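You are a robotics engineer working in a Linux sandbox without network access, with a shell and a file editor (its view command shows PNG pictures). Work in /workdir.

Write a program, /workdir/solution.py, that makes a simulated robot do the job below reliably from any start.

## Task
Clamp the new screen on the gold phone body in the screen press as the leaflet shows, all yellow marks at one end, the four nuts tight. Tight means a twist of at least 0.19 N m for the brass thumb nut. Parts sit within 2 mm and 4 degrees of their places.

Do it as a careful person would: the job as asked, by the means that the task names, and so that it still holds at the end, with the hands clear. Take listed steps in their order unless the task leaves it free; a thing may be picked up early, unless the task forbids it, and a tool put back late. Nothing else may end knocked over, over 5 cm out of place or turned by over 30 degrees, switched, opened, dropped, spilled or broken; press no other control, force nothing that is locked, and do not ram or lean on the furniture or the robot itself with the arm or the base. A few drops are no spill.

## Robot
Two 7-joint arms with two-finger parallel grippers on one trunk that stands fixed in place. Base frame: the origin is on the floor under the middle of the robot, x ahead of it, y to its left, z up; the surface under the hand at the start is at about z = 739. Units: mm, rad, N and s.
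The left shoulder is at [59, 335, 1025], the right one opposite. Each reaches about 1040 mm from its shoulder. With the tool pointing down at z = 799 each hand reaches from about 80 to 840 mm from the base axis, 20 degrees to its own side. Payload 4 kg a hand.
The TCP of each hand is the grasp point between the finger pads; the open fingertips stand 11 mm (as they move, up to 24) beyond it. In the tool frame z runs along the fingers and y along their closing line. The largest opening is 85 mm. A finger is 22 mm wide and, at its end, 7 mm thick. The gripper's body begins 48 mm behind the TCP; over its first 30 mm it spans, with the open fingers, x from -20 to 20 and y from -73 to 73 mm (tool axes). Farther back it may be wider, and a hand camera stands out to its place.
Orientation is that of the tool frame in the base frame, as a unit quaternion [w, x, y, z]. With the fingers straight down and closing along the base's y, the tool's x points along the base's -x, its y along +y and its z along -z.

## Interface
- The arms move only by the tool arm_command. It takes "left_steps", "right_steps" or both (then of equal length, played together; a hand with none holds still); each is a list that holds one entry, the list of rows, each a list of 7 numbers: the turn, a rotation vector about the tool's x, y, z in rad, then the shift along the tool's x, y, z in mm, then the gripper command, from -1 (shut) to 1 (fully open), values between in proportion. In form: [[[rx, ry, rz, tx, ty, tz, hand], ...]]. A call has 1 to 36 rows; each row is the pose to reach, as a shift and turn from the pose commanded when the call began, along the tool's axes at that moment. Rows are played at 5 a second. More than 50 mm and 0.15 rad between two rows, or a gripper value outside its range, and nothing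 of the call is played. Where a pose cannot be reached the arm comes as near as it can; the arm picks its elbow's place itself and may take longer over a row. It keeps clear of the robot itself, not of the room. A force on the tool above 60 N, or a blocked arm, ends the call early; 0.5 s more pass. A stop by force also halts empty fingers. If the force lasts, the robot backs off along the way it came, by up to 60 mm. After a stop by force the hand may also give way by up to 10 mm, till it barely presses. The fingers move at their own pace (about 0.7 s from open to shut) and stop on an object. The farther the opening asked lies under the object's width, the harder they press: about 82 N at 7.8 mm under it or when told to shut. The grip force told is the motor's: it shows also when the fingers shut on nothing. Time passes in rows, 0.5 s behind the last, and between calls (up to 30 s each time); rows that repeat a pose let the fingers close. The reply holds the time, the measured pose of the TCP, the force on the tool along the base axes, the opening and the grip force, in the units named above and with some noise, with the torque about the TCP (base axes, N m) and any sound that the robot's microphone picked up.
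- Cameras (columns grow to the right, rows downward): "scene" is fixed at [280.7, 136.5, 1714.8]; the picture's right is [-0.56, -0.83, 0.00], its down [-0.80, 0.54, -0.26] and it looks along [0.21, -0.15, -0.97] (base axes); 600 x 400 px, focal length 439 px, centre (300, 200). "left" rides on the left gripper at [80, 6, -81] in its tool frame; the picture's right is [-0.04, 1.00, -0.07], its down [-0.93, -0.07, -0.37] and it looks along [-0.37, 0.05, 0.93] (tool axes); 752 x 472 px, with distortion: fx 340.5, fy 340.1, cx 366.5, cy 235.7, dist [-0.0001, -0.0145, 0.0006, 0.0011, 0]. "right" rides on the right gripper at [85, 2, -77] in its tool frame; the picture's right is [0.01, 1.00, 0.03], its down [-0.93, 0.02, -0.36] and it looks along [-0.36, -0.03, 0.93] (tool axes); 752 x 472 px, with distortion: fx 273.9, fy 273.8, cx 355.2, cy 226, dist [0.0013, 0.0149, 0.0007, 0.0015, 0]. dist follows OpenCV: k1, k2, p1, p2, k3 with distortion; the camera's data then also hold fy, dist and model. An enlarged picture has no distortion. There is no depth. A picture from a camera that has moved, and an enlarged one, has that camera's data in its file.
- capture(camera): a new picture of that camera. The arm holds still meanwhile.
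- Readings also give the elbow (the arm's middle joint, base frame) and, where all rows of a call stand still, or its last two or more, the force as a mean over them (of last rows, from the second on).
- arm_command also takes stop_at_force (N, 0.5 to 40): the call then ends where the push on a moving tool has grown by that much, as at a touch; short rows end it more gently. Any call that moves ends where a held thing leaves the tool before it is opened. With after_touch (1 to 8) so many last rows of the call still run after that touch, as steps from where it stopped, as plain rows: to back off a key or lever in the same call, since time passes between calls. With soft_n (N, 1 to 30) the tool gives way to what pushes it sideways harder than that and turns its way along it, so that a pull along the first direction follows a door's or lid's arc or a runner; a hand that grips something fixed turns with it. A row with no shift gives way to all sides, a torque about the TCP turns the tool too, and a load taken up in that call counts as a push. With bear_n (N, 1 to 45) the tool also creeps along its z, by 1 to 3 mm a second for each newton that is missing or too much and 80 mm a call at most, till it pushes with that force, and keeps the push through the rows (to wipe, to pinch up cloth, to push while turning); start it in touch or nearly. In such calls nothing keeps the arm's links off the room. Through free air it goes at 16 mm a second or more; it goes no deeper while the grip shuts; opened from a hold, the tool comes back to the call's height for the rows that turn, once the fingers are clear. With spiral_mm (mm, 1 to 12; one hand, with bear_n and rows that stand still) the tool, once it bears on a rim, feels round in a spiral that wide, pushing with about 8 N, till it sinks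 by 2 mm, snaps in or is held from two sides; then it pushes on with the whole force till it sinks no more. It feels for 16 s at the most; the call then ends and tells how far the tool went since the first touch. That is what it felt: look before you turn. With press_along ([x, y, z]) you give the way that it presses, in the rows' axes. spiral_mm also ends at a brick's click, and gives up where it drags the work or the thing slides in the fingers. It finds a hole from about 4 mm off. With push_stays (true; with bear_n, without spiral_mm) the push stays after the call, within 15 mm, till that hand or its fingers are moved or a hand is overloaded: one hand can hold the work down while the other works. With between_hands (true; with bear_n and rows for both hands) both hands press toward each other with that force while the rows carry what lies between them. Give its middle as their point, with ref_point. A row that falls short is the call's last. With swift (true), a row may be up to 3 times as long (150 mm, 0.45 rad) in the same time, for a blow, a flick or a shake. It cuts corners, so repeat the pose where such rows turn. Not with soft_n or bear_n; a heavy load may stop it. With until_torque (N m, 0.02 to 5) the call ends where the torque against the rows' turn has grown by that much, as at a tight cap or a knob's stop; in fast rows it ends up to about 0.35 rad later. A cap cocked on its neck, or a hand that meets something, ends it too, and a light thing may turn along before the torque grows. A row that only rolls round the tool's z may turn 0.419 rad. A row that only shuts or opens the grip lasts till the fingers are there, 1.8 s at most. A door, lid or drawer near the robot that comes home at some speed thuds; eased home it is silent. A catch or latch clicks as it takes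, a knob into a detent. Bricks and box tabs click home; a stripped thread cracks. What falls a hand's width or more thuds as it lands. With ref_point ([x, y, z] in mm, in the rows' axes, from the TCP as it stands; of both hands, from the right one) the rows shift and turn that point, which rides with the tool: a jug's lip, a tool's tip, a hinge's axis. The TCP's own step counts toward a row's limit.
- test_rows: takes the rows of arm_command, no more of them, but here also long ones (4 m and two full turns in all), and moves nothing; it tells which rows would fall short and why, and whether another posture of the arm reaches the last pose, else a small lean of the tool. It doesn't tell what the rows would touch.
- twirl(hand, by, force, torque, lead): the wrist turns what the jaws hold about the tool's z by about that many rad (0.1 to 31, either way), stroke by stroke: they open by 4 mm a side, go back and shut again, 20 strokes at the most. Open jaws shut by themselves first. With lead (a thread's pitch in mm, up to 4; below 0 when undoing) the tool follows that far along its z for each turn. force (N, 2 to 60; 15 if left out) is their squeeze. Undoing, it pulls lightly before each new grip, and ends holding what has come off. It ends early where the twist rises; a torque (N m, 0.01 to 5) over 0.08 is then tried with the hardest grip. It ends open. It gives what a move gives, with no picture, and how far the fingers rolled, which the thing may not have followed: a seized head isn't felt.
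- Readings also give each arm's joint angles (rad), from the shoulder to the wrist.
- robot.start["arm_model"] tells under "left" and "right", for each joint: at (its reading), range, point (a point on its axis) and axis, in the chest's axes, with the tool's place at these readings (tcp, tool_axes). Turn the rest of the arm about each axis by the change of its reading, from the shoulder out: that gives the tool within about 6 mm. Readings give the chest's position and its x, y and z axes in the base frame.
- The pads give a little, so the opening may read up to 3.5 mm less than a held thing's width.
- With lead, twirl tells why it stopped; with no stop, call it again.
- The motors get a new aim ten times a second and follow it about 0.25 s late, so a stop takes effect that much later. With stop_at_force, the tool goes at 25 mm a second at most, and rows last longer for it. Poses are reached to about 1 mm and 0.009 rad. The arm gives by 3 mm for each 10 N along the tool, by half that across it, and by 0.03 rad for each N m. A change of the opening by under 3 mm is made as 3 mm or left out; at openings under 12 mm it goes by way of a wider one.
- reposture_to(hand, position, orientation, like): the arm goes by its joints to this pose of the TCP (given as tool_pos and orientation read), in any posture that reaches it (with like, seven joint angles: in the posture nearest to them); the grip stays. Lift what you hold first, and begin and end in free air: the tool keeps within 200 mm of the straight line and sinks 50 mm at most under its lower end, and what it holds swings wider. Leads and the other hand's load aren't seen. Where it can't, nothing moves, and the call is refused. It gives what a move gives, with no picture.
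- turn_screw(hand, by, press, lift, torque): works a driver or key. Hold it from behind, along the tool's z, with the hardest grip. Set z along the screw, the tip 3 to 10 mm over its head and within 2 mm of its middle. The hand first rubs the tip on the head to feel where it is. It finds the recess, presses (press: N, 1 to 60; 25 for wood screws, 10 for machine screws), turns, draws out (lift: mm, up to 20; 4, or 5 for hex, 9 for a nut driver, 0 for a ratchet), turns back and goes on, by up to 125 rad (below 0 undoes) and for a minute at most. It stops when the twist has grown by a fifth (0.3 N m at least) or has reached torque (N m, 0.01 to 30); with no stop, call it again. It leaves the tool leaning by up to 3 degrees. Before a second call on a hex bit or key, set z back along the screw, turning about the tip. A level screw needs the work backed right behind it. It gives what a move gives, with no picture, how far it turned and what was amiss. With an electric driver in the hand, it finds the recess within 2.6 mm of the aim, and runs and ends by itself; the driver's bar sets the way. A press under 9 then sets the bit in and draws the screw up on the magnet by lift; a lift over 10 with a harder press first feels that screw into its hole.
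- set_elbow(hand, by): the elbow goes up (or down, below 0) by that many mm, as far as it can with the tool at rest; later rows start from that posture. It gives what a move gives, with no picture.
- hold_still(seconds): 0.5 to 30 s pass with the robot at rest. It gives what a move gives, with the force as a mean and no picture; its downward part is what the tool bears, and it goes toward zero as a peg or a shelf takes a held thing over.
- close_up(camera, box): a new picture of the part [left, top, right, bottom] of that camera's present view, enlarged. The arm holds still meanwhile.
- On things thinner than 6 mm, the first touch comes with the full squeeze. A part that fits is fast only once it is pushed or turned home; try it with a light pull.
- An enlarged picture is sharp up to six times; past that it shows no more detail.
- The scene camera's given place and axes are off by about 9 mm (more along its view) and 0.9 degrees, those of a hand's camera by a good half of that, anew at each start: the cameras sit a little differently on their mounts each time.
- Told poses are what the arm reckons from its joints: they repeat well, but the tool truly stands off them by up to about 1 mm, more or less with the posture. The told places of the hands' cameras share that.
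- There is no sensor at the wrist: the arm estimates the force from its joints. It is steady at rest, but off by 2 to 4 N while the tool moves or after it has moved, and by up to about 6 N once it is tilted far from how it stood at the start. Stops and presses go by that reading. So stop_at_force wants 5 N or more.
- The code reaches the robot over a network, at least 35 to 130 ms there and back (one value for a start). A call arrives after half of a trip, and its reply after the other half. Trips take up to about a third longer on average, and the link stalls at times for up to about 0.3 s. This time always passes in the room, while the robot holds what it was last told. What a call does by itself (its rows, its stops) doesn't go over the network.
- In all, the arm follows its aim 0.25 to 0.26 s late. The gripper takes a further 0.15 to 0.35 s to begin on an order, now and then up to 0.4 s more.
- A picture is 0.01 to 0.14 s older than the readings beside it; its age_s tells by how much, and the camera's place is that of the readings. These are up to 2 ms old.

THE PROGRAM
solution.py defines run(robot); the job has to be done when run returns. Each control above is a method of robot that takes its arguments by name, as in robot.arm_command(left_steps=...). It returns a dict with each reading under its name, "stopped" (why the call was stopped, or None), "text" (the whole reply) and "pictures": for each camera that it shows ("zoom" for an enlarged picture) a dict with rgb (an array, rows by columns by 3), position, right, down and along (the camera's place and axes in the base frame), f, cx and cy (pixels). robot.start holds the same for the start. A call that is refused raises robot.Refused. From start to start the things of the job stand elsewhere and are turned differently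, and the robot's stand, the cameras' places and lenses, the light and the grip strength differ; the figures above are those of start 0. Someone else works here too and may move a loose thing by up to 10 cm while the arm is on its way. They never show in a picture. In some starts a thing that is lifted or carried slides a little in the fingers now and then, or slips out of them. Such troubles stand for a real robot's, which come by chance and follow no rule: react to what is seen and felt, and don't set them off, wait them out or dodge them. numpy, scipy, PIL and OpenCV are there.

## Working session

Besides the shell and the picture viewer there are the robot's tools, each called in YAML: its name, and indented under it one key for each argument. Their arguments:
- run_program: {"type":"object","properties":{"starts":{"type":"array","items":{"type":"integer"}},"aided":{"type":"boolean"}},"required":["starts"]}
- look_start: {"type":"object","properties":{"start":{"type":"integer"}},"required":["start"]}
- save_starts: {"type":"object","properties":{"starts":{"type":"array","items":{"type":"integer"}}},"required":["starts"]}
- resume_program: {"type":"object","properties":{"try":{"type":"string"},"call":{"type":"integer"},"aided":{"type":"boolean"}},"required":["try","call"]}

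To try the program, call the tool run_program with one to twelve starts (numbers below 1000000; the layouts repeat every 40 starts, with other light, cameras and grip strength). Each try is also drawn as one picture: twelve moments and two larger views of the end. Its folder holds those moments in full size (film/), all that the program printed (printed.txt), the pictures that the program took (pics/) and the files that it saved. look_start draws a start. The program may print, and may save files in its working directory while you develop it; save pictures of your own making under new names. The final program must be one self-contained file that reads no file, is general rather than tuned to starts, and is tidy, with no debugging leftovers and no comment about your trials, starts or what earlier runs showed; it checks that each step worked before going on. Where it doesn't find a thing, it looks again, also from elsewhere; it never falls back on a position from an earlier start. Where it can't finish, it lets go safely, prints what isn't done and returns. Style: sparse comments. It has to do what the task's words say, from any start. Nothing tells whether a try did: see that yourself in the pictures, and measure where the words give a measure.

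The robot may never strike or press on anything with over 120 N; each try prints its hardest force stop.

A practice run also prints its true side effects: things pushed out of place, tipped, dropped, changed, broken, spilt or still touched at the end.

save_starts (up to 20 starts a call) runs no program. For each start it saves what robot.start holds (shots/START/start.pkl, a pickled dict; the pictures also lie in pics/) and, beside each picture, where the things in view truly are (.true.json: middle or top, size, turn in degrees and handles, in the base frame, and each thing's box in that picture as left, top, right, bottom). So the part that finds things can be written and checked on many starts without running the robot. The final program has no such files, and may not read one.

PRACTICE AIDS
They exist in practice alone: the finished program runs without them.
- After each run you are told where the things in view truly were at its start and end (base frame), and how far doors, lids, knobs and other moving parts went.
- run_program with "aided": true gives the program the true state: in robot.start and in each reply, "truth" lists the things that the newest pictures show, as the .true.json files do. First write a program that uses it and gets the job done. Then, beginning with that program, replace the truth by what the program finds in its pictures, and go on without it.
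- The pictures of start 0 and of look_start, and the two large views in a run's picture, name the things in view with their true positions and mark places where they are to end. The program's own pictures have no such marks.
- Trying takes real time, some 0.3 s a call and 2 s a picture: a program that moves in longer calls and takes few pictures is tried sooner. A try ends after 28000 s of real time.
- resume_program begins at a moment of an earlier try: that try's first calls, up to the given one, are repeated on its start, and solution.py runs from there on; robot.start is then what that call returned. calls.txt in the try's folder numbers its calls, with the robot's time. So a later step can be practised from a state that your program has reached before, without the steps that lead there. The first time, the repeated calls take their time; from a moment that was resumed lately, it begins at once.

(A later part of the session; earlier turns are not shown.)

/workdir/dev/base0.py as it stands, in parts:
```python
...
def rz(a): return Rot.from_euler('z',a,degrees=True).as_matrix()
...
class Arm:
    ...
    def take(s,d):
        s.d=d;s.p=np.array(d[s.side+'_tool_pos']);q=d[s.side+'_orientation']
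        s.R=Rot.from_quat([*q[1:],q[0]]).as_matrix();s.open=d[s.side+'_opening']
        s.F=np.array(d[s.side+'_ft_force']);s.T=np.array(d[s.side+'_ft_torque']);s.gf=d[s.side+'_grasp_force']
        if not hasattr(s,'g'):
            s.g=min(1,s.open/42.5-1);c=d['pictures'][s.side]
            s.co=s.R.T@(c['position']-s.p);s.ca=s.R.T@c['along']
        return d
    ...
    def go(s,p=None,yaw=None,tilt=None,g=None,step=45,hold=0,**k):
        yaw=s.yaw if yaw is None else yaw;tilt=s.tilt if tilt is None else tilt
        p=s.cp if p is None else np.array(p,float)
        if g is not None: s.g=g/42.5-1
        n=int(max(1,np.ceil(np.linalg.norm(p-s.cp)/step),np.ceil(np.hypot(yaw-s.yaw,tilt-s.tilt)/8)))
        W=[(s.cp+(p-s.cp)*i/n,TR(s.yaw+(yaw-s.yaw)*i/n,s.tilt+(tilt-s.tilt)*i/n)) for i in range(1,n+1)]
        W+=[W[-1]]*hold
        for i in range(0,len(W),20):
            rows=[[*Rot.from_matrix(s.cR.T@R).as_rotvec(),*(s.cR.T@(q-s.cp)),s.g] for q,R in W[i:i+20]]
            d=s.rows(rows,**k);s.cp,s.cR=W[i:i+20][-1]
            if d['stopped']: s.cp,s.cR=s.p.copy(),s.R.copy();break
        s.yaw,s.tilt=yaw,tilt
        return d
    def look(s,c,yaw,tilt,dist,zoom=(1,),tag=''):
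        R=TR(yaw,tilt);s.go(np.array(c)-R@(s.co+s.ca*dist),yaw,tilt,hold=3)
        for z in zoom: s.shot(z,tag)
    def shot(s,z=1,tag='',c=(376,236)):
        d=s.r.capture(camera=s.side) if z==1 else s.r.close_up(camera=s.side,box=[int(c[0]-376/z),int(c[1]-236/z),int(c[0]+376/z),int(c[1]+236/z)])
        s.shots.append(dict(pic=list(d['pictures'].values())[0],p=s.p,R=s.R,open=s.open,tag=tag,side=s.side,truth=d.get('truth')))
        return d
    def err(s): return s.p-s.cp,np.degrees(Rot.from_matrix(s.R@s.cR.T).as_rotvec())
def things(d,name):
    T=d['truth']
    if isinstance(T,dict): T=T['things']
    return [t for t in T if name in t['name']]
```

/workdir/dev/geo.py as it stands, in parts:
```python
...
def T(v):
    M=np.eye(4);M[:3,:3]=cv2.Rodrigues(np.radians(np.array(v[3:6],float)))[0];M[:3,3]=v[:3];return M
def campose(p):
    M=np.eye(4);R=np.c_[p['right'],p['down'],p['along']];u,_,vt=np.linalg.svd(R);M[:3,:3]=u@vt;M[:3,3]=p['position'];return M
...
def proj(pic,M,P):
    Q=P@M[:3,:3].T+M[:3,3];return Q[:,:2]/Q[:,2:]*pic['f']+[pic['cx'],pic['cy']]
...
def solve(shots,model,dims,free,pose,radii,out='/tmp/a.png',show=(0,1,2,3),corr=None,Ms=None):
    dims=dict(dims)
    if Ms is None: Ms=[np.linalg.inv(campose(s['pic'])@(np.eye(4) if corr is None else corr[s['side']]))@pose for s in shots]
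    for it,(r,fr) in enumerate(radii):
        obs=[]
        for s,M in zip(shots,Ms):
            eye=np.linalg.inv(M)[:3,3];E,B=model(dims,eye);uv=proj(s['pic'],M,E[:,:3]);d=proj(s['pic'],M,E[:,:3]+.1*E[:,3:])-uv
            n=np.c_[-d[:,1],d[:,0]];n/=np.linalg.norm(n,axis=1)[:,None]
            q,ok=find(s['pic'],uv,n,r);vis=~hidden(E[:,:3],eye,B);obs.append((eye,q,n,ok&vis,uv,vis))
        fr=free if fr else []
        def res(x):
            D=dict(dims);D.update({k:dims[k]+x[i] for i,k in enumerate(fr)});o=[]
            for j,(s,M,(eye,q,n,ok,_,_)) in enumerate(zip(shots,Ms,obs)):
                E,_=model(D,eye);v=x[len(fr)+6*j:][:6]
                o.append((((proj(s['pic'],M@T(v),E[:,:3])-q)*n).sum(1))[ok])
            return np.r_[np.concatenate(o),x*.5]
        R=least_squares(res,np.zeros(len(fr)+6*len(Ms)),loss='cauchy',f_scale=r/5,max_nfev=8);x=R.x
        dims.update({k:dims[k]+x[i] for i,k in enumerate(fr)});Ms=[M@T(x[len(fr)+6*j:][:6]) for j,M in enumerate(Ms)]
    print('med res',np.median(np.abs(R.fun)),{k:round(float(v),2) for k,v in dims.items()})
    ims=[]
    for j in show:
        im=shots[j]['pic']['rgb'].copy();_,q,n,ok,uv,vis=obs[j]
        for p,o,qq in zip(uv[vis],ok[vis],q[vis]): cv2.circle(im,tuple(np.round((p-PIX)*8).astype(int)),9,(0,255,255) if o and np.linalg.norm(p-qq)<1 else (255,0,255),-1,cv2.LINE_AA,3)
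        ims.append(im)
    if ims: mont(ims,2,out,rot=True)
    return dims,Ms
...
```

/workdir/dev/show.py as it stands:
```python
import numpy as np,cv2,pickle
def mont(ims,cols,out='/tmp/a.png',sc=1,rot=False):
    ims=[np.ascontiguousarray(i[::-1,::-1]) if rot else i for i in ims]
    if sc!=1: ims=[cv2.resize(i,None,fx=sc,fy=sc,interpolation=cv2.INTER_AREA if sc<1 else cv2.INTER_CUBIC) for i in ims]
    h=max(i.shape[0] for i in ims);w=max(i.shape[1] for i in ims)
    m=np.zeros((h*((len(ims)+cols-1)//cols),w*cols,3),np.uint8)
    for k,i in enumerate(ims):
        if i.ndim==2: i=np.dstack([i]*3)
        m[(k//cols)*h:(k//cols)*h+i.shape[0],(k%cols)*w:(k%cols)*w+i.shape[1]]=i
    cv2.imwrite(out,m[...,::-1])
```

View /tmp/a.png

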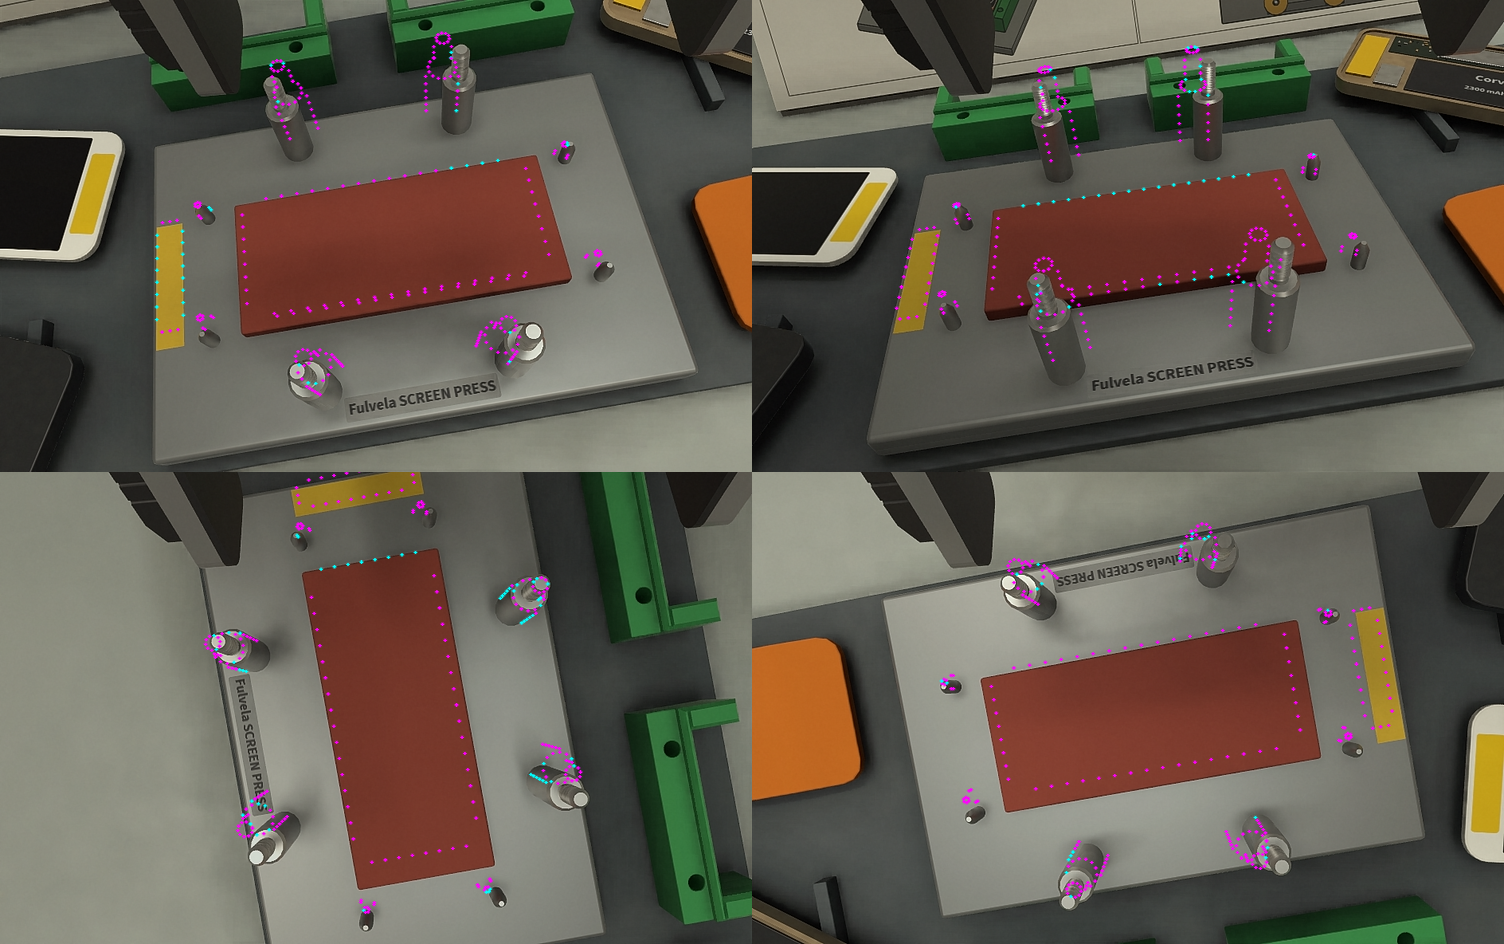

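```bash
cd /workdir/dev; python3 - <<'E'
import re
s=open('geo.py').read()
s=s.replace("""        R=least_squares(res,np.zeros(len(fr)+6*len(Ms)),loss='cauchy',f_scale=r/5,max_nfev=8);x=R.x""",
"""        N=len(fr)+6*len(Ms);own=np.concatenate([[j]*o[3].sum() for j,o in enumerate(obs)]).astype(int)
        def jac(x):
            r0=res(x);J=np.zeros((len(r0),N))
            for i in range(len(fr)):
                y=x.copy();y[i]+=1e-3;J[:,i]=(res(y)-r0)*1e3
            for i in range(6):
                y=x.copy();y[len(fr)+i::6]+=1e-3;J[np.arange(len(own)),len(fr)+6*own+i]=((res(y)-r0)*1e3)[:len(own)]
            J[len(own):]=np.eye(N)*.5
            return J
        R=least_squares(res,np.zeros(N),jac,loss='cauchy',f_scale=r/5,max_nfev=12);x=R.x""")
open('geo.py','w').write(s)
E
cat > g1.py <<'E'
from geo import *
import geo
S=pickle.load(open('geo0.pkl','rb'))
sh=[s for s in S if s['tag']=='press']
sg=[(-1,1),(1,1),(1,-1),(-1,-1)]
O={0:((0,0),[(235,207),(536,155),(571,277),(242,333)],[(272,81),(461,50),(533,331),(296,371)],[(201,206),(568,146),(608,268),(205,336)]),
2:((752,0),[(993,210),(1284,169),(1327,262),(985,312)],[(1041,85),(1208,64),(1283,243),(1038,280)],[(959,206),(1314,155),(1362,243),(946,304)]),
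5:((0,472),[(438,548),(495,866),(358,889),(302,573)],[(540,584),(581,799),(256,857),(218,642)],[]),
8:((752,472),[(1321,757),(1005,812),(981,678),(1298,620)],[(1282,866),(1068,901),(1008,583),(1226,541)],[])}
def res(x):
    o=[];P=T([*x[6:9],0,0,x[9]])
    for j,(of,*L) in O.items():
        M=np.linalg.inv(campose(sh[j]['pic'])@T(x[:6]))@P
        for k,l in enumerate(L):
            for (a,b),q in zip(sg,l):
                o+=list(proj(sh[j]['pic'],M,x[10+3*k:13+3*k][None]*[a,b,1])[0]-(np.array([751.5,471.5])-(np.array(q)-of)))
    return np.r_[o,x[:3]*.1]
R=least_squares(res,[0]*6+[560,27,755,-84,55,23,4,28,49,47,70,22,10.]);x=R.x;print(x,R.fun.std())
d=dict(ba=x[10],bb=x[11],bh=4,ba2=x[10],bb2=x[11],bz=0,y0=-90,y1=-80,yb=25,px=x[13],py=x[14],pr=6,ph=x[15]-x[12]+4-14,sr=3,sh=x[15]-x[12]+4,tr=2.2,qr=5,nx=x[16],ny=x[17],nr=2.5,nh=x[18]-x[12]+4,nt=1)
P=T([x[6],x[7],x[8]+x[12]-4,0,0,x[9]])
for pix in (0,.5):
    geo.PIX=pix
    D,Ms=solve(sh[:12],press,d,[k for k in d if k not in('bz','px')],P,[(6,0),(5,1),(3,1),(2,1),(2,1)],show=(0,2,5,8),corr={'left':T(x[:6])})
    def res(x):
        o=[]
        for s,M in zip(sh,Ms):
            M=M.copy();M[:3,3]*=x[12]
            E=np.linalg.inv(P@T(x[6:12]))@campose(s['pic'])@T(x[:6])@M
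            o+=[*E[:3,3],*np.degrees(Rot.from_matrix(E[:3,:3]).as_rotvec())*3]
        return np.array(o)
    R=least_squares(res,[0.]*12+[1]);print(R.x,R.x[12],(P@T(R.x[6:12]))[:3,3]);print(R.fun.reshape(-1,6).T)
pickle.dump((D,R.x,P),open('cal0.pkl','wb'))
E
time python3 g1.py
```

```text
[    3.08     0.99    -2.08    -0.83    -0.22     0.05   559.6     26.91  3761.2    -83.76    58.69    25.16 -2997.62    32.58    48.85 -2959.09    69.95    24.61
 -2992.22] 0.8422510577143025
med res 0.09967723782926322 {'ba': 58.93, 'bb': 25.39, 'bh': 5.46, 'ba2': 59.09, 'bb2': 25.32, 'bz': 0.0, 'y0': -91.74, 'y1': -81.4, 'yb': 24.49, 'px': 32.58, 'py': 48.88, 'pr': 6.05, 'ph': 29.99, 'sr': 3.04, 'sh': 44.42, 'tr': 1.99, 'qr': 5.14, 'nx': 70.78, 'ny': 24.44, 'nr': 2.52, 'nh': 10.96, 'nt': 0.78}
[ 3.45  1.92 -9.6  -0.6  -0.31  0.25  0.11  0.16 -1.26 -0.12 -0.02 -0.15  1.03] 1.0339293965443355 [559.77  26.83 758.32]
[[ 0.03  0.05 -0.02  0.07 -0.09 -0.01  0.06 -0.01 -0.27 -0.11  0.14  0.17]
 [ 0.01 -0.17  0.06 -0.05  0.01 -0.09  0.04 -0.01 -0.19  0.05  0.09  0.25]
 [-0.04 -0.1  -0.35  0.06  0.01  0.15 -0.18  0.27  0.01  0.15 -0.01  0.05]
 [ 0.04 -0.15 -0.04 -0.02 -0.09 -0.01 -0.01  0.15  0.11  0.07 -0.04  0.  ]
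 [ 0.02  0.01  0.03 -0.03  0.1   0.05  0.05  0.02 -0.05  0.06 -0.13 -0.14]
 [-0.05 -0.02 -0.04  0.05 -0.01  0.02 -0.01  0.    0.02  0.07  0.01 -0.03]]
med res 0.0975501348835029 {'ba': 58.93, 'bb': 25.39, 'bh': 5.47, 'ba2': 59.09, 'bb2': 25.31, 'bz': 0.0, 'y0': -91.74, 'y1': -81.41, 'yb': 24.48, 'px': 32.58, 'py': 48.88, 'pr': 6.05, 'ph': 29.99, 'sr': 3.04, 'sh': 44.42, 'tr': 1.99, 'qr': 5.14, 'nx': 70.78, 'ny': 24.44, 'nr': 2.52, 'nh': 10.96, 'nt': 0.78}
[ 3.4   1.89 -8.72 -0.56 -0.35  0.24  0.11  0.16 -1.27 -0.12 -0.02 -0.14  1.03] 1.0299405571593045 [559.77  26.82 758.3 ]
[[ 0.04  0.06 -0.02  0.08 -0.09 -0.01  0.06 -0.01 -0.28 -0.12  0.13  0.17]
 [ 0.01 -0.16  0.07 -0.05  0.01 -0.1   0.04 -0.01 -0.19  0.06  0.09  0.25]
 [-0.05 -0.1  -0.35  0.05  0.01  0.14 -0.18  0.27  0.    0.16 -0.    0.05]
 [ 0.08 -0.11 -0.02 -0.01 -0.12 -0.04 -0.02  0.12  0.07  0.08 -0.02 -0.  ]
 [-0.   -0.01  0.02 -0.05  0.08  0.01  0.06  0.02 -0.02  0.12 -0.1  -0.13]
 [-0.06 -0.03 -0.04  0.04 -0.    0.02 -0.    0.01  0.02  0.06  0.01 -0.01]]
real	0m25.983s
user	0m33.071s
sys	0m0.172s
```

View /tmp/a.png

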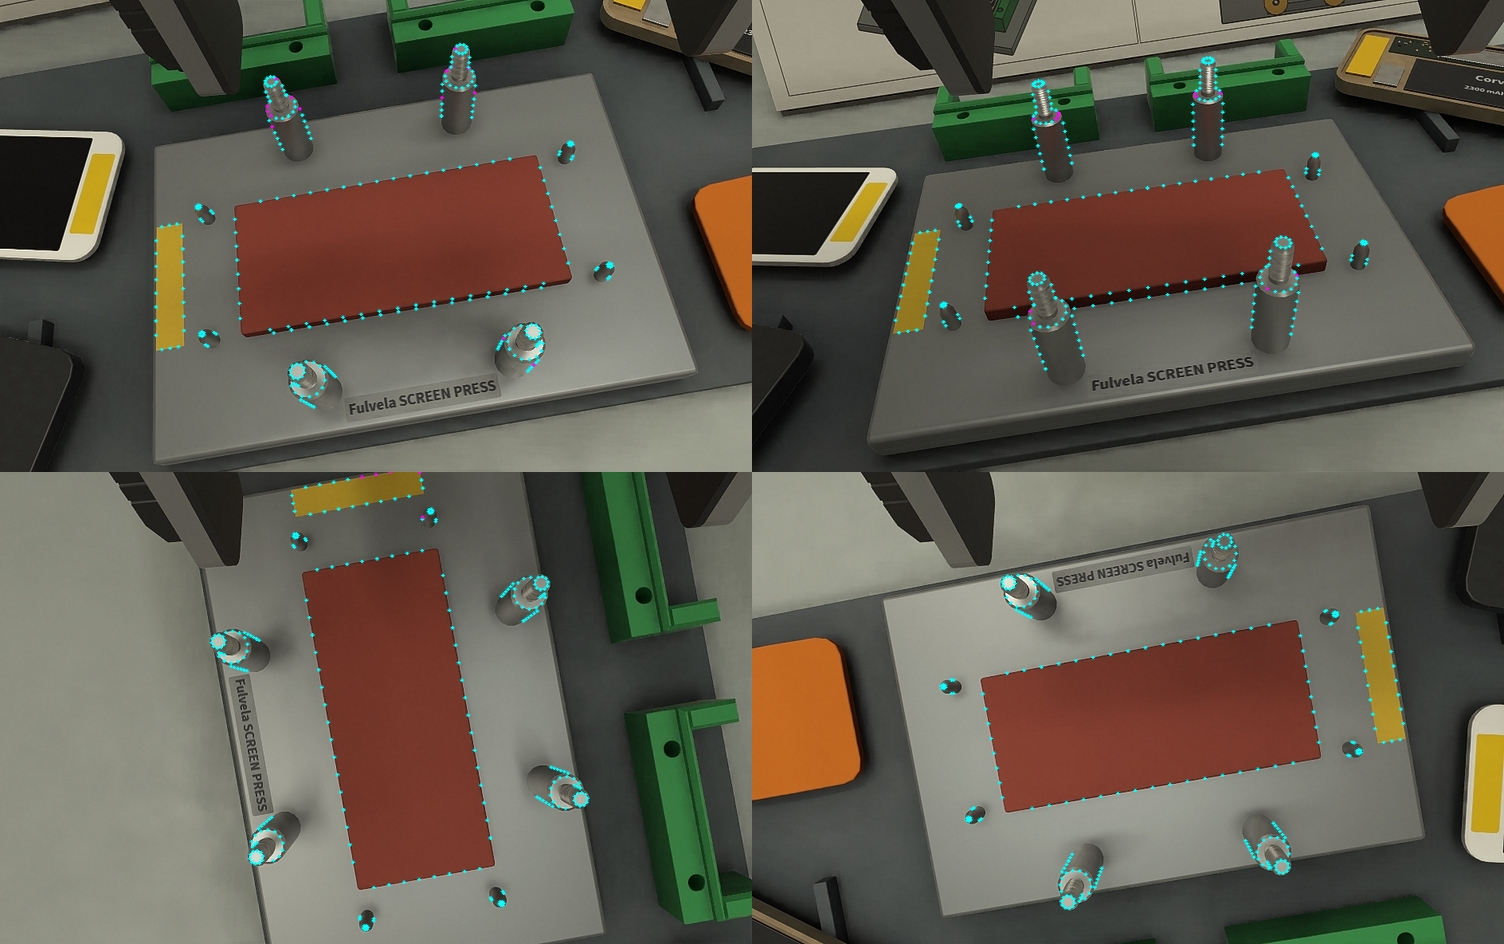

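```bash
cd /workdir; python3 - <<'E'
s=open('dev/base0.py').read()
s=s.replace("""            if d['stopped']: s.cp,s.cR=s.p.copy(),s.R.copy();break
""","""            if d['stopped']: s.cp,s.cR=s.p.copy(),s.R.copy();break
            e,w=s.err()
            if np.linalg.norm(s.F)<7 and (np.linalg.norm(e)>2 or np.linalg.norm(w)>.5): print('resync',e,w,extra(d));s.cp,s.cR=s.p.copy(),s.R.copy()
""")
s+='''
def extra(d): return [l for l in d['text'].split('\\n') if not l.startswith(('left_','right_','chest','time')) and 'allow a turn' not in l],d['stopped']
'''
open('dev/base0.py','w').write(s)
E
cat dev/base0.py > solution.py; cat >> solution.py <<'E'
def run(robot):
    c=np.array([559.8,26.8,757.2]);s=1.018
    W=lambda x,y,z: c+rz(-83.9)@np.array([x,y,z])*s
    L=Arm(robot,'left');R=Arm(robot,'right')
    R.go([400,-400,1050])
    def st(n,A=L): print(n,A.d['time'],A.p,A.err()[0],'F',A.F,'T',A.T,'open',A.open,A.gf,extra(A.d))
    for yaw,tilt,dist,z in [(0,0,330,2.5),(0,0,190,1.5),(90,0,330,2.5),(90,15,200,1.5),(180,-22,215,1.7),(0,20,215,1.7),(90,-22,215,1.7)]:
        L.look(c,yaw,tilt,dist,(z,1),'press')
    for nm,m,z in [('screen',[600,203,754],2.2),('plate',[516,207,756],2.2),('bar',[526,299,756],2.0),('nut',[575,360,752],6),('body',[653,-132,756],2.4),('foam',[555,-148,753],2.4)]:
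        A=L if m[1]>0 else R;sg=1 if m[1]>0 else -1
        if nm=='body': L.go([400,350,1050],0,0)
        for yaw,tilt in [(0,25),(45,-10),(90,20),(180,-5),(90,-22)]:
            A.look(m,sg*yaw,tilt,215,(z,),nm)
    for yaw,tilt,dist,z in [(0,0,330,2.5),(0,0,190,1.5),(90,0,330,2.5),(90,15,200,1.5),(180,-22,215,1.7),(0,20,215,1.7),(90,-22,215,1.7)]:
        R.look(c,-yaw,tilt,dist,(z,1),'press')
    R.go([400,-400,1050],0,0)
    L.go([420,120,850],0,0)
    print(robot.test_rows(left_steps=[[[0,0,0,-200,0,0,1],[0,0,0,-500,0,0,1],[0,0,2,0,0,0,1]]]))
    for w,tilt in [(85,0),(85,0),(70,0),(58,0),(40,0),(26,0),(15,0),(0,0),(58,20),(58,-20)]:
        L.go([420,120,772],0,tilt,g=w,hold=4)
        L.go([420,120,742],step=1.5,stop_at_force=7);st('touch %d %d'%(w,tilt))
        if w==85: L.take(robot.hold_still(seconds=1));st('  held')
    L.go([420,120,900],0,0,g=85)
    R.look([420,120,920],-90,60,300,(1.5,),'hand')
    L.go(yaw=90);R.shot(1.5,'hand');L.go(g=60,hold=4);R.shot(1.5,'hand');L.go(g=26,hold=4);R.shot(1.5,'hand')
    R.go([400,-400,1050],0,0)
    # bar
    L.go([526,299,850],0,0,g=40);L.go([526,299,774]);L.go(g=16,hold=5);st('bar grip')
    L.go([526,299,850]);L.go(W(-32,0,0)+[0,0,93],6.1);L.go(W(-32,0,0)+[0,0,70]);L.shot(1,'held');print(things(L.shot(1,'held'),'clamp bar'))
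    L.go(W(-32,0,0)+[0,0,45],step=1.5,stop_at_force=10);st('bar down')
    L.go(g=35,hold=5);L.go(L.cp+[0,0,60]);print(things(L.shot(1,'held'),'clamp bar'))
    L.go([575,360,850],0,g=45);L.go([575,360,772]);L.go(g=22,hold=5);st('nut grip');L.go([575,360,850])
    L.go(W(-32,48,0)+[0,0,93],90);L.go(W(-32,48,0)+[0,0,75]);print(things(L.shot(1,'held'),'nut'))
    R.look(W(-32,48,45),-60,40,300,(5,),'side')
    L.go(W(-32,48,0)+[0,0,55],step=1,stop_at_force=8);st('nut down');print(things(R.shot(5,'side'),'nut'))
    for i in range(6):
        d=L.take(robot.twirl(hand='left',by=12,lead=1,torque=.25));st('twirl');print(things(R.shot(5,'side'),'nut'))
        if i==0: print(d.keys())
    pickle.dump(L.shots+R.shots,open('shots.pkl','wb'))
E
```

```text
(no output)
```

run_program:
  starts: [0]
  aided: true

```text
start 0: the program crashed; ended at 222 s after 137 calls; force stops 0; side effects: none; picture: runs/004_start0/film.png
truly, at the start (base frame, mm): green mould end middle [657.0, 89.0, 757.0], turned -174.0 degrees; blue clamp bar middle [526.0, 299.0, 756.0], turned 90.0 degrees; green mould end middle [667.0, -14.0, 757.0], turned -174.0 degrees; blue clamp bar middle [603.0, -239.0, 756.0], turned 105.0 degrees; gold phone body middle [653.0, -132.0, 756.0], turned -120.0 degrees; new white screen middle [600.0, 203.0, 754.0], turned 83.0 degrees; orange foam pad middle [555.0, -148.0, 753.0], turned -84.0 degrees; black pressure plate middle [516.0, 207.0, 756.0], turned 75.0 degrees; brass thumb nut middle [508.0, 356.0, 752.0], turned -85.0 degrees; brass thumb nut middle [575.0, 360.0, 752.0], turned 127.0 degrees; brass thumb nut middle [567.0, -289.0, 752.0], turned -174.0 degrees; brass thumb nut middle [642.0, -266.0, 752.0], turned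 -161.0 degrees; blue contact plate middle [582.0, -427.0, 756.0], turned -84.0 degrees; screen press middle [560.0, 27.0, 773.0], turned -84.0 degrees; green radio board middle [662.0, -419.0, 756.0], turned -84.0 degrees; grey job board middle [589.0, 30.0, 746.0], turned -84.0 degrees
truly, at the end (base frame, mm): green mould end middle [657.0, 89.0, 757.0], turned -174.0 degrees; blue clamp bar middle [526.0, 299.0, 756.0], turned 90.0 degrees; green mould end middle [667.0, -14.0, 757.0], turned -174.0 degrees; blue clamp bar middle [603.0, -239.0, 756.0], turned 105.0 degrees; gold phone body middle [653.0, -132.0, 756.0], turned -120.0 degrees; new white screen middle [600.0, 203.0, 754.0], turned 83.0 degrees; orange foam pad middle [555.0, -148.0, 753.0], turned -84.0 degrees; black pressure plate middle [516.0, 207.0, 756.0], turned 75.0 degrees; brass thumb nut middle [508.0, 356.0, 752.0], turned -85.0 degrees; brass thumb nut middle [575.0, 360.0, 752.0], turned 127.0 degrees; brass thumb nut middle [567.0, -289.0, 752.0], turned -174.0 degrees; brass thumb nut middle [642.0, -266.0, 752.0], turned -161.0 degrees; screen press middle [560.0, 27.0, 773.0], turned -84.0 degrees; grey job board middle [589.0, 30.0, 746.0], turned -84.0 degrees; leaflet middle [821.0, 41.0, 872.0], turned -82.0 degrees
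0.21] open 0.0 59.4 (["stopped in row 9 (left hand): the force on the tool changed by as much as was asked; the commanded pose now lies on the row's line, as far along as the tool got"], "stopped in row 9 (left hand): the force on the tool changed by as much as was asked; the commanded pose now lies on the row's line, as far along as the tool got")
touch 58 20 208.4 [419.2 119.8 761.2] [0. 0. 0.] F [0.8 0.  2. ] T [-0.2   0.34 -0.26] open 58.1 0.0 (["stopped in row 10 (left hand): the force on the tool changed by as much as was asked; the commanded pose now lies on the row's line, as far along as the tool got"], "stopped in row 10 (left hand): the force on the tool changed by as much as was asked; the commanded pose now lies on the row's line, as far along as the tool got")
resync [-0.1  0.2 -0.7] [ 0.28 -0.3  -0.4 ] ([], None)
touch 58 -20 214.2 [420.7 120.4 761.3] [0. 0. 0.] F [2.1 0.3 2.4] T [-0.25  0.08 -0.01] open 58.1 0.2 (["stopped in row 11 (left hand): the force on the tool changed by as much as was asked; the commanded pose now lies on the row's line, as far along as the tool got"], "stopped in row 11 (left hand): the force on the tool changed by as much as was asked; the commanded pose now lies on the row's line, as far along as the tool got")
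resync [ -12.24 -314.98   22.58] [25.79  9.59 39.64] (['right hand out of reach, approached as far as the arm can: row 9 (row 9: the arm would meet the other arm; short by 7.0 mm and 0.017 rad)'], None)
Traceback (most recent call last):
  File "solution.py", line 74, in run
    L.go(yaw=90);R.shot(1.5,'hand');L.go(g=60,hold=4);R.shot(1.5,'hand');L.go(g=26,hold=4);R.shot(1.5,'hand')
                                    ~~~~^^^^^^^^^^^^^
  File "solution.py", line 30, in go
    d=s.rows(rows,**k);s.cp,s.cR=W[i:i+20][-1]
  File "solution.py", line 20, in rows
    return s.take(s.r.arm_command(**{s.side+'_steps':[[list(map(float,r)) for r in rows]]},**k))
                  ~~~~~~~~~~~~~~~^^^^^^^^^^^^^^^^^^^^^^^^^^^^^^^^^^^^^^^^^^^^^^^^^^^^^^^^^^^^^^
Refused: row 1 steps farther than a row can; nothing moved
```

```bash
cd /workdir; d=$(ls -d runs/* | tail -1); cut -c1-700 $d/printed.txt | head -26
```

```text
{'stopped': None, 'text': 'left hand would fall short: row 2, 3 (row 2: joint 4 at its end (1 is at the shoulder); short by 168.0 mm and 0.0 rad; another posture of the arm reaches the last pose)', 'left hand would fall short': 'row 2, 3 (row 2: joint 4 at its end (1 is at the shoulder); short by 168.0 mm and 0.0 rad; another posture of the arm reaches the last pose)', 'truth': [{'name': 'green mould end', 'centre': [657.0, 89.0, 757.0], 'size': [31.0, 76.0, 24.0], 'yaw': -174.0, 'tilt': 0, 'foot_top_z': [745.0, 769.0]}, {'name': 'blue clamp bar', 'centre': [526.0, 299.0, 756.0], 'size': [20.0, 118.0, 8.0], 'yaw': 90.0, 'tilt': 0, 'foot_top_z': [752.0, 760.0]}, {'name': 'green mould end', 'c
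touch 85 0 168.7 [421.2 119.5 750.1] [0. 0. 0.] F [ 1.8  0.3 -0.1] T [-0.22  0.15 -0.16] open 85.1 0.1 (["stopped in row 18 (left hand): the force on the tool changed by as much as was asked; the commanded pose now lies on the row's line, as far along as the tool got"], "stopped in row 18 (left hand): the force on the tool changed by as much as was asked; the commanded pose now lies on the row's line, as far along as the tool got")
  held 170.3 [421.4 119.5 750.2] [0.2 0.  0.1] F [ 1.9  0.2 -0.5] T [-0.25  0.14 -0.12] open 85.1 0.1 ([], None)
touch 85 0 175.9 [419.9 119.6 750. ] [0. 0. 0.] F [2.7 1.4 0.9] T [-0.37  0.35 -0.17] open 85.1 0.3 (["stopped in row 17 (left hand): the force on the tool changed by as much as was asked; the commanded pose now lies on the row's line, as far along as the tool got"], "stopped in row 17 (left hand): the force on the tool changed by as much as was asked; the commanded pose now lies on the row's line, as far along as the tool got")
  held 177.5 [419.8 119.6 750.1] [-0.1  0.   0.1] F [2.7 1.1 0.5] T [-0.33  0.35 -0.16] open 85.1 0.5 ([], None)
touch 70 0 182.7 [419.4 120.7 755.4] [0. 0. 0.] F [2.9 0.8 0.8] T [-0.37  0.42 -0.07] open 70.3 0.1 (["stopped in row 15 (left hand): the force on the tool changed by as much as was asked; the commanded pose now lies on the row's line, as far along as the tool got"], "stopped in row 15 (left hand): the force on the tool changed by as much as was asked; the commanded pose now lies on the row's line, as far along as the tool got")
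touch 58 0 187.3 [420.1 119.9 758.5] [0. 0. 0.] F [1.8 0.3 2. ] T [-0.14  0.27 -0.04] open 58.5 0.0 (["stopped in row 13 (left hand): the force on the tool changed by as much as was asked; the commanded pose now lies on the row's line, as far along as the tool got"], "stopped in row 13 (left hand): the force on the tool changed by as much as was asked; the commanded pose now lies on the row's line, as far along as the tool got")
touch 40 0 191.5 [420.1 119.8 761.8] [0. 0. 0.] F [3.4 0.7 1.1] T [-0.23  0.51 -0.27] open 40.3 0.1 (["stopped in row 10 (left hand): the force on the tool changed by as much as was asked; the commanded pose now lies on the row's line, as far along as the tool got"], "stopped in row 10 (left hand): the force on the tool changed by as much as was asked; the commanded pose now lies on the row's line, as far along as the tool got")
touch 26 0 195.4 [420.1 120.1 763.1] [0. 0. 0.] F [ 2.  -0.1  2.1] T [-0.19  0.29 -0.14] open 26.2 0.1 (["stopped in row 9 (left hand): the force on the tool changed by as much as was asked; the commanded pose now lies on the row's line, as far along as the tool got"], "stopped in row 9 (left hand): the force on the tool changed by as much as was asked; the commanded pose now lies on the row's line, as far along as the tool got")
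touch 15 0 199.4 [420.2 119.9 763.6] [0. 0. 0.] F [1.4 1.2 0.3] T [-0.23  0.06 -0.15] open 15.2 0.1 (["stopped in row 9 (left hand): the force on the tool changed by as much as was asked; the commanded pose now lies on the row's line, as far along as the tool got"], "stopped in row 9 (left hand): the force on the tool changed by as much as was asked; the commanded pose now lies on the row's line, as far along as the tool got")
touch 0 0 203.4 [420.4 119.8 763.3] [0. 0. 0.] F [1.8 1.  1. ] T [-0.37  0.14 -0.21] open 0.0 59.4 (["stopped in row 9 (left hand): the force on the tool changed by as much as was asked; the commanded pose now lies on the row's line, as far along as the tool got"], "stopped in row 9 (left hand): the force on the tool changed by as much as was asked; the commanded pose now lies on the row's line, as far along as the tool got")
touch 58 20 208.4 [419.2 119.8 761.2] [0. 0. 0.] F [0.8 0.  2. ] T [-0.2   0.34 -0.26] open 58.1 0.0 (["stopped in row 10 (left hand): the force on the tool changed by as much as was asked; the commanded pose now lies on the row's line, as far along as the tool got"], "stopped in row 10 (left hand): the force on the tool changed by as much as was asked; the commanded pose now lies on the row's line, as far along as the tool got")
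resync [-0.1  0.2 -0.7] [ 0.28 -0.3  -0.4 ] ([], None)
touch 58 -20 214.2 [420.7 120.4 761.3] [0. 0. 0.] F [2.1 0.3 2.4] T [-0.25  0.08 -0.01] open 58.1 0.2 (["stopped in row 11 (left hand): the force on the tool changed by as much as was asked; the commanded pose now lies on the row's line, as far along as the tool got"], "stopped in row 11 (left hand): the force on the tool changed by as much as was asked; the commanded pose now lies on the row's line, as far along as the tool got")
resync [ -12.24 -314.98   22.58] [25.79  9.59 39.64] (['right hand out of reach, approached as far as the arm can: row 9 (row 9: the arm would meet the other arm; short by 7.0 mm and 0.017 rad)'], None)
Traceback (most recent call last):
  File "solution.py", line 74, in run
    L.go(yaw=90);R.shot(1.5,'hand');L.go(g=60,hold=4);R.shot(1.5,'hand');L.go(g=26,hold=4);R.shot(1.5,'hand')
                                    ~~~~^^^^^^^^^^^^^
  File "solution.py", line 30, in go
    d=s.rows(rows,**k);s.cp,s.cR=W[i:i+20][-1]
  File "solution.py", line 20, in rows
```

```bash
cd /workdir; python3 - <<'E'
s=open('dev/base0.py').read()
s=s.replace("and 'allow a turn' not in l],d['stopped']","and 'allow a turn' not in l]")
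open('dev/base0.py','w').write(s)
import glob,json,pickle,numpy as np
from PIL import Image
fs=sorted(glob.glob('runs/004_start0/pics/*.png'))[3:]
tags=[('press','left')]*14+[(n,'left') for n in('screen','plate','bar','nut') for _ in range(5)]+[(n,'right') for n in('body','foam') for _ in range(5)]+[('press','right')]*14
print(len(fs),len(tags))
S=[]
for f,(t,sd) in zip(fs,tags):
    p=json.load(open(f[:-3]+'json'));p['rgb']=np.array(Image.open(f).convert('RGB'));S.append(dict(pic=p,tag=t,side=sd))
pickle.dump(S,open('dev/geo1.pkl','wb'))
E
cat dev/base0.py > solution.py; cat >> solution.py <<'E'
def run(robot):
    c=np.array([559.8,26.8,757.2]);s=1.018
    W=lambda x,y,z: c+rz(-83.9)@np.array([x,y,z])*s
    L=Arm(robot,'left');R=Arm(robot,'right')
    def st(n,A=L): print(n,A.d['time'],A.p,A.err()[0],'F',A.F,'T',A.T,'open',A.open,A.gf,extra(A.d))
    def near(d,n): return [t for t in things(d,n) if np.hypot(*(t['centre']-c)[:2])<90]
    R.go([450,-380,900],-90,45)
    L.go([450,100,900],0,0,g=85);R.shot(3,'hand')
    L.go(yaw=90);R.shot(3,'hand');L.go(g=60,hold=4);R.shot(3,'hand');L.go(g=26,hold=4);R.shot(3,'hand')
    L.go([526,299,850],0,0,g=40);L.go([526,299,774]);L.go(g=16,hold=5);st('bar grip')
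    L.go([526,299,850]);L.go(W(-32,0,0)+[0,0,93],6.1);L.go(W(-32,0,0)+[0,0,70]);print(near(L.shot(1,'held'),'clamp bar'))
    L.go(W(-32,0,0)+[0,0,45],step=1.5,stop_at_force=10);st('bar down')
    L.go(g=35,hold=5);L.go(L.cp+[0,0,60]);print(near(L.shot(1,'held'),'clamp bar'))
    L.go([575,360,850],0,g=45);L.go([575,360,772]);L.go(g=22,hold=5);st('nut grip');L.go([575,360,850])
    L.go(W(-32,48,0)+[0,0,93],90);L.go(W(-32,48,0)+[0,0,75]);print(near(L.shot(1,'held'),'nut'))
    R.look(W(-32,48,45),-240,30,400,(6,),'side')
    L.go(W(-32,48,0)+[0,0,55],step=1,stop_at_force=8);st('nut down');print(near(R.shot(6,'side'),'nut'))
    for i in range(6):
        d=L.take(robot.twirl(hand='left',by=12,lead=1,torque=.25));st('twirl');print(near(L.shot(1,'side'),'nut'));R.shot(6,'side')
        if i==0: print(d.keys())
    pickle.dump(L.shots+R.shots,open('shots.pkl','wb'))
E
sed -i 's/R.go(\[450,-380,900\],-90,45)/R.go([450,-380,950],-270,0);R.go([450,-330,900],-270,65)/' solution.py
```

```text
60 58
```

run_program:
  starts: [0]
  aided: true

```text
start 0: the program ran to its end; ended at 254 s after 51 calls; force stops 0; side effects: the hand isn't clear of pr nut; picture: runs/005_start0/film.png
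truly, at the start (base frame, mm): green mould end middle [657.0, 89.0, 757.0], turned -174.0 degrees; blue clamp bar middle [526.0, 299.0, 756.0], turned 90.0 degrees; green mould end middle [667.0, -14.0, 757.0], turned -174.0 degrees; blue clamp bar middle [603.0, -239.0, 756.0], turned 105.0 degrees; gold phone body middle [653.0, -132.0, 756.0], turned -120.0 degrees; new white screen middle [600.0, 203.0, 754.0], turned 83.0 degrees; orange foam pad middle [555.0, -148.0, 753.0], turned -84.0 degrees; black pressure plate middle [516.0, 207.0, 756.0], turned 75.0 degrees; brass thumb nut middle [508.0, 356.0, 752.0], turned -85.0 degrees; brass thumb nut middle [575.0, 360.0, 752.0], turned 127.0 degrees; brass thumb nut middle [567.0, -289.0, 752.0], turned -174.0 degrees; brass thumb nut middle [642.0, -266.0, 752.0], turned -161.0 degrees; blue contact plate middle [582.0, -427.0, 756.0], turned -84.0 degrees; screen press middle [560.0, 27.0, 773.0], turned -84.0 degrees; green radio board middle [662.0, -419.0, 756.0], turned -84.0 degrees; grey job board middle [589.0, 30.0, 746.0], turned -84.0 degrees
truly, at the end (base frame, mm): green mould end middle [656.0, 89.0, 757.0], turned -174.0 degrees; blue clamp bar middle [557.0, 59.0, 791.0], turned 96.0 degrees; green mould end middle [667.0, -14.0, 757.0], turned -174.0 degrees; blue clamp bar middle [603.0, -239.0, 756.0], turned 105.0 degrees; gold phone body middle [653.0, -132.0, 756.0], turned -120.0 degrees; new white screen middle [600.0, 203.0, 754.0], turned 83.0 degrees; orange foam pad middle [555.0, -148.0, 753.0], turned -84.0 degrees; black pressure plate middle [516.0, 207.0, 756.0], turned 75.0 degrees; brass thumb nut middle [605.0, 64.0, 802.0], turned 157.0 degrees; brass thumb nut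 middle [567.0, -289.0, 752.0], turned -174.0 degrees; brass thumb nut middle [642.0, -266.0, 752.0], turned -161.0 degrees; grey job board middle [589.0, 30.0, 746.0], turned -84.0 degrees; screen press middle [560.0, 27.0, 773.0], turned -84.0 degrees; leaflet middle [821.0, 41.0, 872.0], turned -82.0 degrees; green radio board middle [662.0, -419.0, 756.0], turned -84.0 degrees; blue contact plate middle [582.0, -427.0, 756.0], turned -84.0 degrees
0], 'yaw': -144.0, 'tilt': 0, 'foot_top_z': [800.0, 814.0]}]
twirl 114.4 [604.8  64.2 826.6] [ 0.3  0.1 -1.2] F [ 2.1  0.2 -1.3] T [-0.27  0.38 -0.48] open 37.6 0.1 ['fingers rolled: 12.008', 'strokes: 6']
[{'name': 'brass thumb nut', 'centre': [605.0, 64.0, 806.0], 'size': [26.0, 26.0, 14.0], 'yaw': -125.0, 'tilt': 0, 'foot_top_z': [799.0, 813.0]}]
dict_keys(['stopped', 'text', 'time', 'left_tool_pos', 'left_orientation', 'left_ft_force', 'left_mean force', 'left_ft_torque', 'left_opening', 'left_grasp_force', 'left_joint angles', 'left_elbow', 'right_tool_pos', 'right_orientation', 'right_ft_force', 'right_mean force', 'right_ft_torque', 'right_opening', 'right_grasp_force', 'right_joint angles', 'right_elbow', 'chest position', 'chest axes', 'fingers rolled', 'strokes', 'truth', 'pictures'])
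twirl 164.8 [604.6  63.9 825.1] [ 0.1 -0.2 -2.7] F [ 2.2 -0.2 -1.5] T [-0.08  0.35 -0.3 ] open 35.7 0.0 ['fingers rolled: 12.008', 'strokes: 5']
[{'name': 'brass thumb nut', 'centre': [605.0, 64.0, 804.0], 'size': [26.0, 26.0, 14.0], 'yaw': -92.0, 'tilt': 0, 'foot_top_z': [797.0, 811.0]}]
twirl 217.0 [604.9  63.6 824. ] [ 0.4 -0.5 -3.8] F [ 1.   0.7 -1.3] T [-0.34  0.21 -0.22] open 36.1 0.0 ['fingers rolled: 8.029', 'strokes: 5', 'stopped: the twist at the wrist rose to the torque asked for']
[{'name': 'brass thumb nut', 'centre': [605.0, 64.0, 802.0], 'size': [26.0, 26.0, 14.0], 'yaw': 165.0, 'tilt': 0, 'foot_top_z': [795.0, 809.0]}]
twirl 229.7 [604.7  63.4 824.3] [ 0.2 -0.7 -3.5] F [0.8 2.6 0. ] T [-0.52  0.03 -0.13] open 37.6 0.0 ['fingers rolled: 0.192', 'strokes: 2', 'stopped: the twist at the wrist rose to the torque asked for']
[{'name': 'brass thumb nut', 'centre': [605.0, 64.0, 802.0], 'size': [26.0, 26.0, 14.0], 'yaw': 160.0, 'tilt': 0, 'foot_top_z': [795.0, 809.0]}]
twirl 241.6 [604.6  63.4 824.5] [ 0.1 -0.7 -3.3] F [1.7 2.1 0.4] T [-0.52  0.14 -0.15] open 35.7 0.1 ['fingers rolled: 0.017', 'strokes: 2', 'stopped: the twist at the wrist rose to the torque asked for']
[{'name': 'brass thumb nut', 'centre': [605.0, 64.0, 802.0], 'size': [26.0, 26.0, 14.0], 'yaw': 158.0, 'tilt': 0, 'foot_top_z': [795.0, 809.0]}]
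twirl 253.7 [604.5  63.3 824.8] [ 0.  -0.8 -3. ] F [ 1.8  0.7 -0.5] T [-0.33  0.22 -0.18] open 35.7 0.0 ['fingers rolled: 0.0', 'strokes: 2', 'stopped: the twist at the wrist rose to the torque asked for']
[{'name': 'brass thumb nut', 'centre': [605.0, 64.0, 802.0], 'size': [26.0, 26.0, 14.0], 'yaw': 157.0, 'tilt': 0, 'foot_top_z': [795.0, 809.0]}]
```

```bash
cd /workdir; d=$(ls -d runs/* | tail -1); cut -c1-500 $d/printed.txt | head -14
```

```text
bar grip 25.8 [526.9 298.7 775. ] [ 0.9 -0.3  1. ] F [ 4.  -1.   2.1] T [ 0.    0.1  -0.13] open 20.1 30.6 []
[{'name': 'blue clamp bar', 'centre': [557.0, 59.0, 809.0], 'size': [20.0, 118.0, 8.0], 'yaw': 96.0, 'tilt': 0, 'foot_top_z': [805.0, 813.0]}]
bar down 35.3 [557.6  58.6 809.8] [0. 0. 0.] F [1.4 1.1 0.9] T [-0.42  0.01 -0.16] open 20.1 31.1 ["stopped in row 17 (left hand): the force on the tool changed by as much as was asked; the commanded pose now lies on the row's line, as far along as the tool got"]
[{'name': 'blue clamp bar', 'centre': [557.0, 59.0, 791.0], 'size': [20.0, 118.0, 8.0], 'yaw': 96.0, 'tilt': 0, 'foot_top_z': [787.0, 795.0]}]
resync [-2.1  0.9 -0.7] [-0.34 -0.11  0.11] []
nut grip 43.4 [575.1 360.1 772.3] [0.1 0.1 0.3] F [1.1 0.7 0. ] T [-0.18  0.1  -0.21] open 25.5 23.6 []
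resync [ 0.97 -0.48 -1.6 ] [ 0.49  0.16 -0.16] []
[{'name': 'brass thumb nut', 'centre': [605.0, 64.0, 812.0], 'size': [26.0, 26.0, 14.0], 'yaw': -143.0, 'tilt': 0, 'foot_top_z': [805.0, 819.0]}]
resync [-23.91 -21.75 -13.76] [ 2.97  1.66 -3.09] ['right hand out of reach, approached as far as the arm can: row 8 (row 8: joint 4, 6 at its end (1 is at the shoulder); short by 35.0 mm and 0.07 rad)']
nut down 54.5 [604.5  64.1 827.8] [0. 0. 0.] F [ 0.8 -0.6  0.9] T [-0.14  0.03 -0.13] open 25.5 23.6 ["stopped in row 11 (left hand): the force on the tool changed by as much as was asked; the commanded pose now lies on the row's line, as far along as the tool got"]
[{'name': 'brass thumb nut', 'centre': [605.0, 64.0, 807.0], 'size': [26.0, 26.0, 14.0], 'yaw': -144.0, 'tilt': 0, 'foot_top_z': [800.0, 814.0]}]
twirl 114.4 [604.8  64.2 826.6] [ 0.3  0.1 -1.2] F [ 2.1  0.2 -1.3] T [-0.27  0.38 -0.48] open 37.6 0.1 ['fingers rolled: 12.008', 'strokes: 6']
[{'name': 'brass thumb nut', 'centre': [605.0, 64.0, 806.0], 'size': [26.0, 26.0, 14.0], 'yaw': -125.0, 'tilt': 0, 'foot_top_z': [799.0, 813.0]}]
dict_keys(['stopped', 'text', 'time', 'left_tool_pos', 'left_orientation', 'left_ft_force', 'left_mean force', 'left_ft_torque', 'left_opening', 'left_grasp_force', 'left_joint angles', 'left_elbow', 'right_tool_pos', 'right_orientation', 'right_ft_force', 'right_mean force', 'right_ft_torque', 'right_opening', 'right_grasp_force', 'right_joint angles', 'right_elbow', 'chest position', 'chest axes', 'fingers rolled', 'strokes', 'truth', 'pictures'])
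```

```bash
cd /workdir; cp runs/005_start0/shots.pkl dev/geo2.pkl; cd dev; python3 - <<'E'
from show import *
S=pickle.load(open('geo2.pkl','rb'))
print([(i,s['tag']) for i,s in enumerate(S)])
mont([S[i]['pic']['rgb'] for i in (0,2,9,10,12,13)],2,rot=True)
E
cd ..; cat dev/base0.py > solution.py; cat >> solution.py <<'E'
def run(robot):
    robot.start['pictures']={**robot.capture(camera='left')['pictures'],**robot.capture(camera='right')['pictures']}
    c=np.array([559.8,26.8,757.2]);s=1.018
    L=Arm(robot,'left');R=Arm(robot,'right')
    def st(n,A=L): print(n,A.d['time'],A.err()[1][2].round(2),'F',A.F,'T',A.T,A.open,A.gf,extra(A.d),[(t['yaw'],t['centre'][2]) for t in near(A.d,'nut')])
    def near(d,n): return [t for t in things(d,n) if np.hypot(*(t['centre']-c)[:2])<90]
    L.yaw=np.degrees(np.arctan2(-L.R[1,0],-L.R[0,0]));print(L.yaw,L.d['left_joint angles'])
    L.go(g=0,hold=5);st('grip')
    for i in range(6): L.go(yaw=L.yaw+8,hold=2);st('undo %.0f'%L.yaw)
    for i in range(36): L.go(yaw=L.yaw-4,hold=2);st('do %.0f'%L.yaw)
E
```

```text
[(0, 'held'), (1, 'held'), (2, 'held'), (3, 'side'), (4, 'side'), (5, 'side'), (6, 'side'), (7, 'side'), (8, 'side'), (9, 'hand'), (10, 'hand'), (11, 'hand'), (12, 'hand'), (13, 'side'), (14, 'side'), (15, 'side'), (16, 'side'), (17, 'side'), (18, 'side'), (19, 'side'), (20, 'side')]
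```

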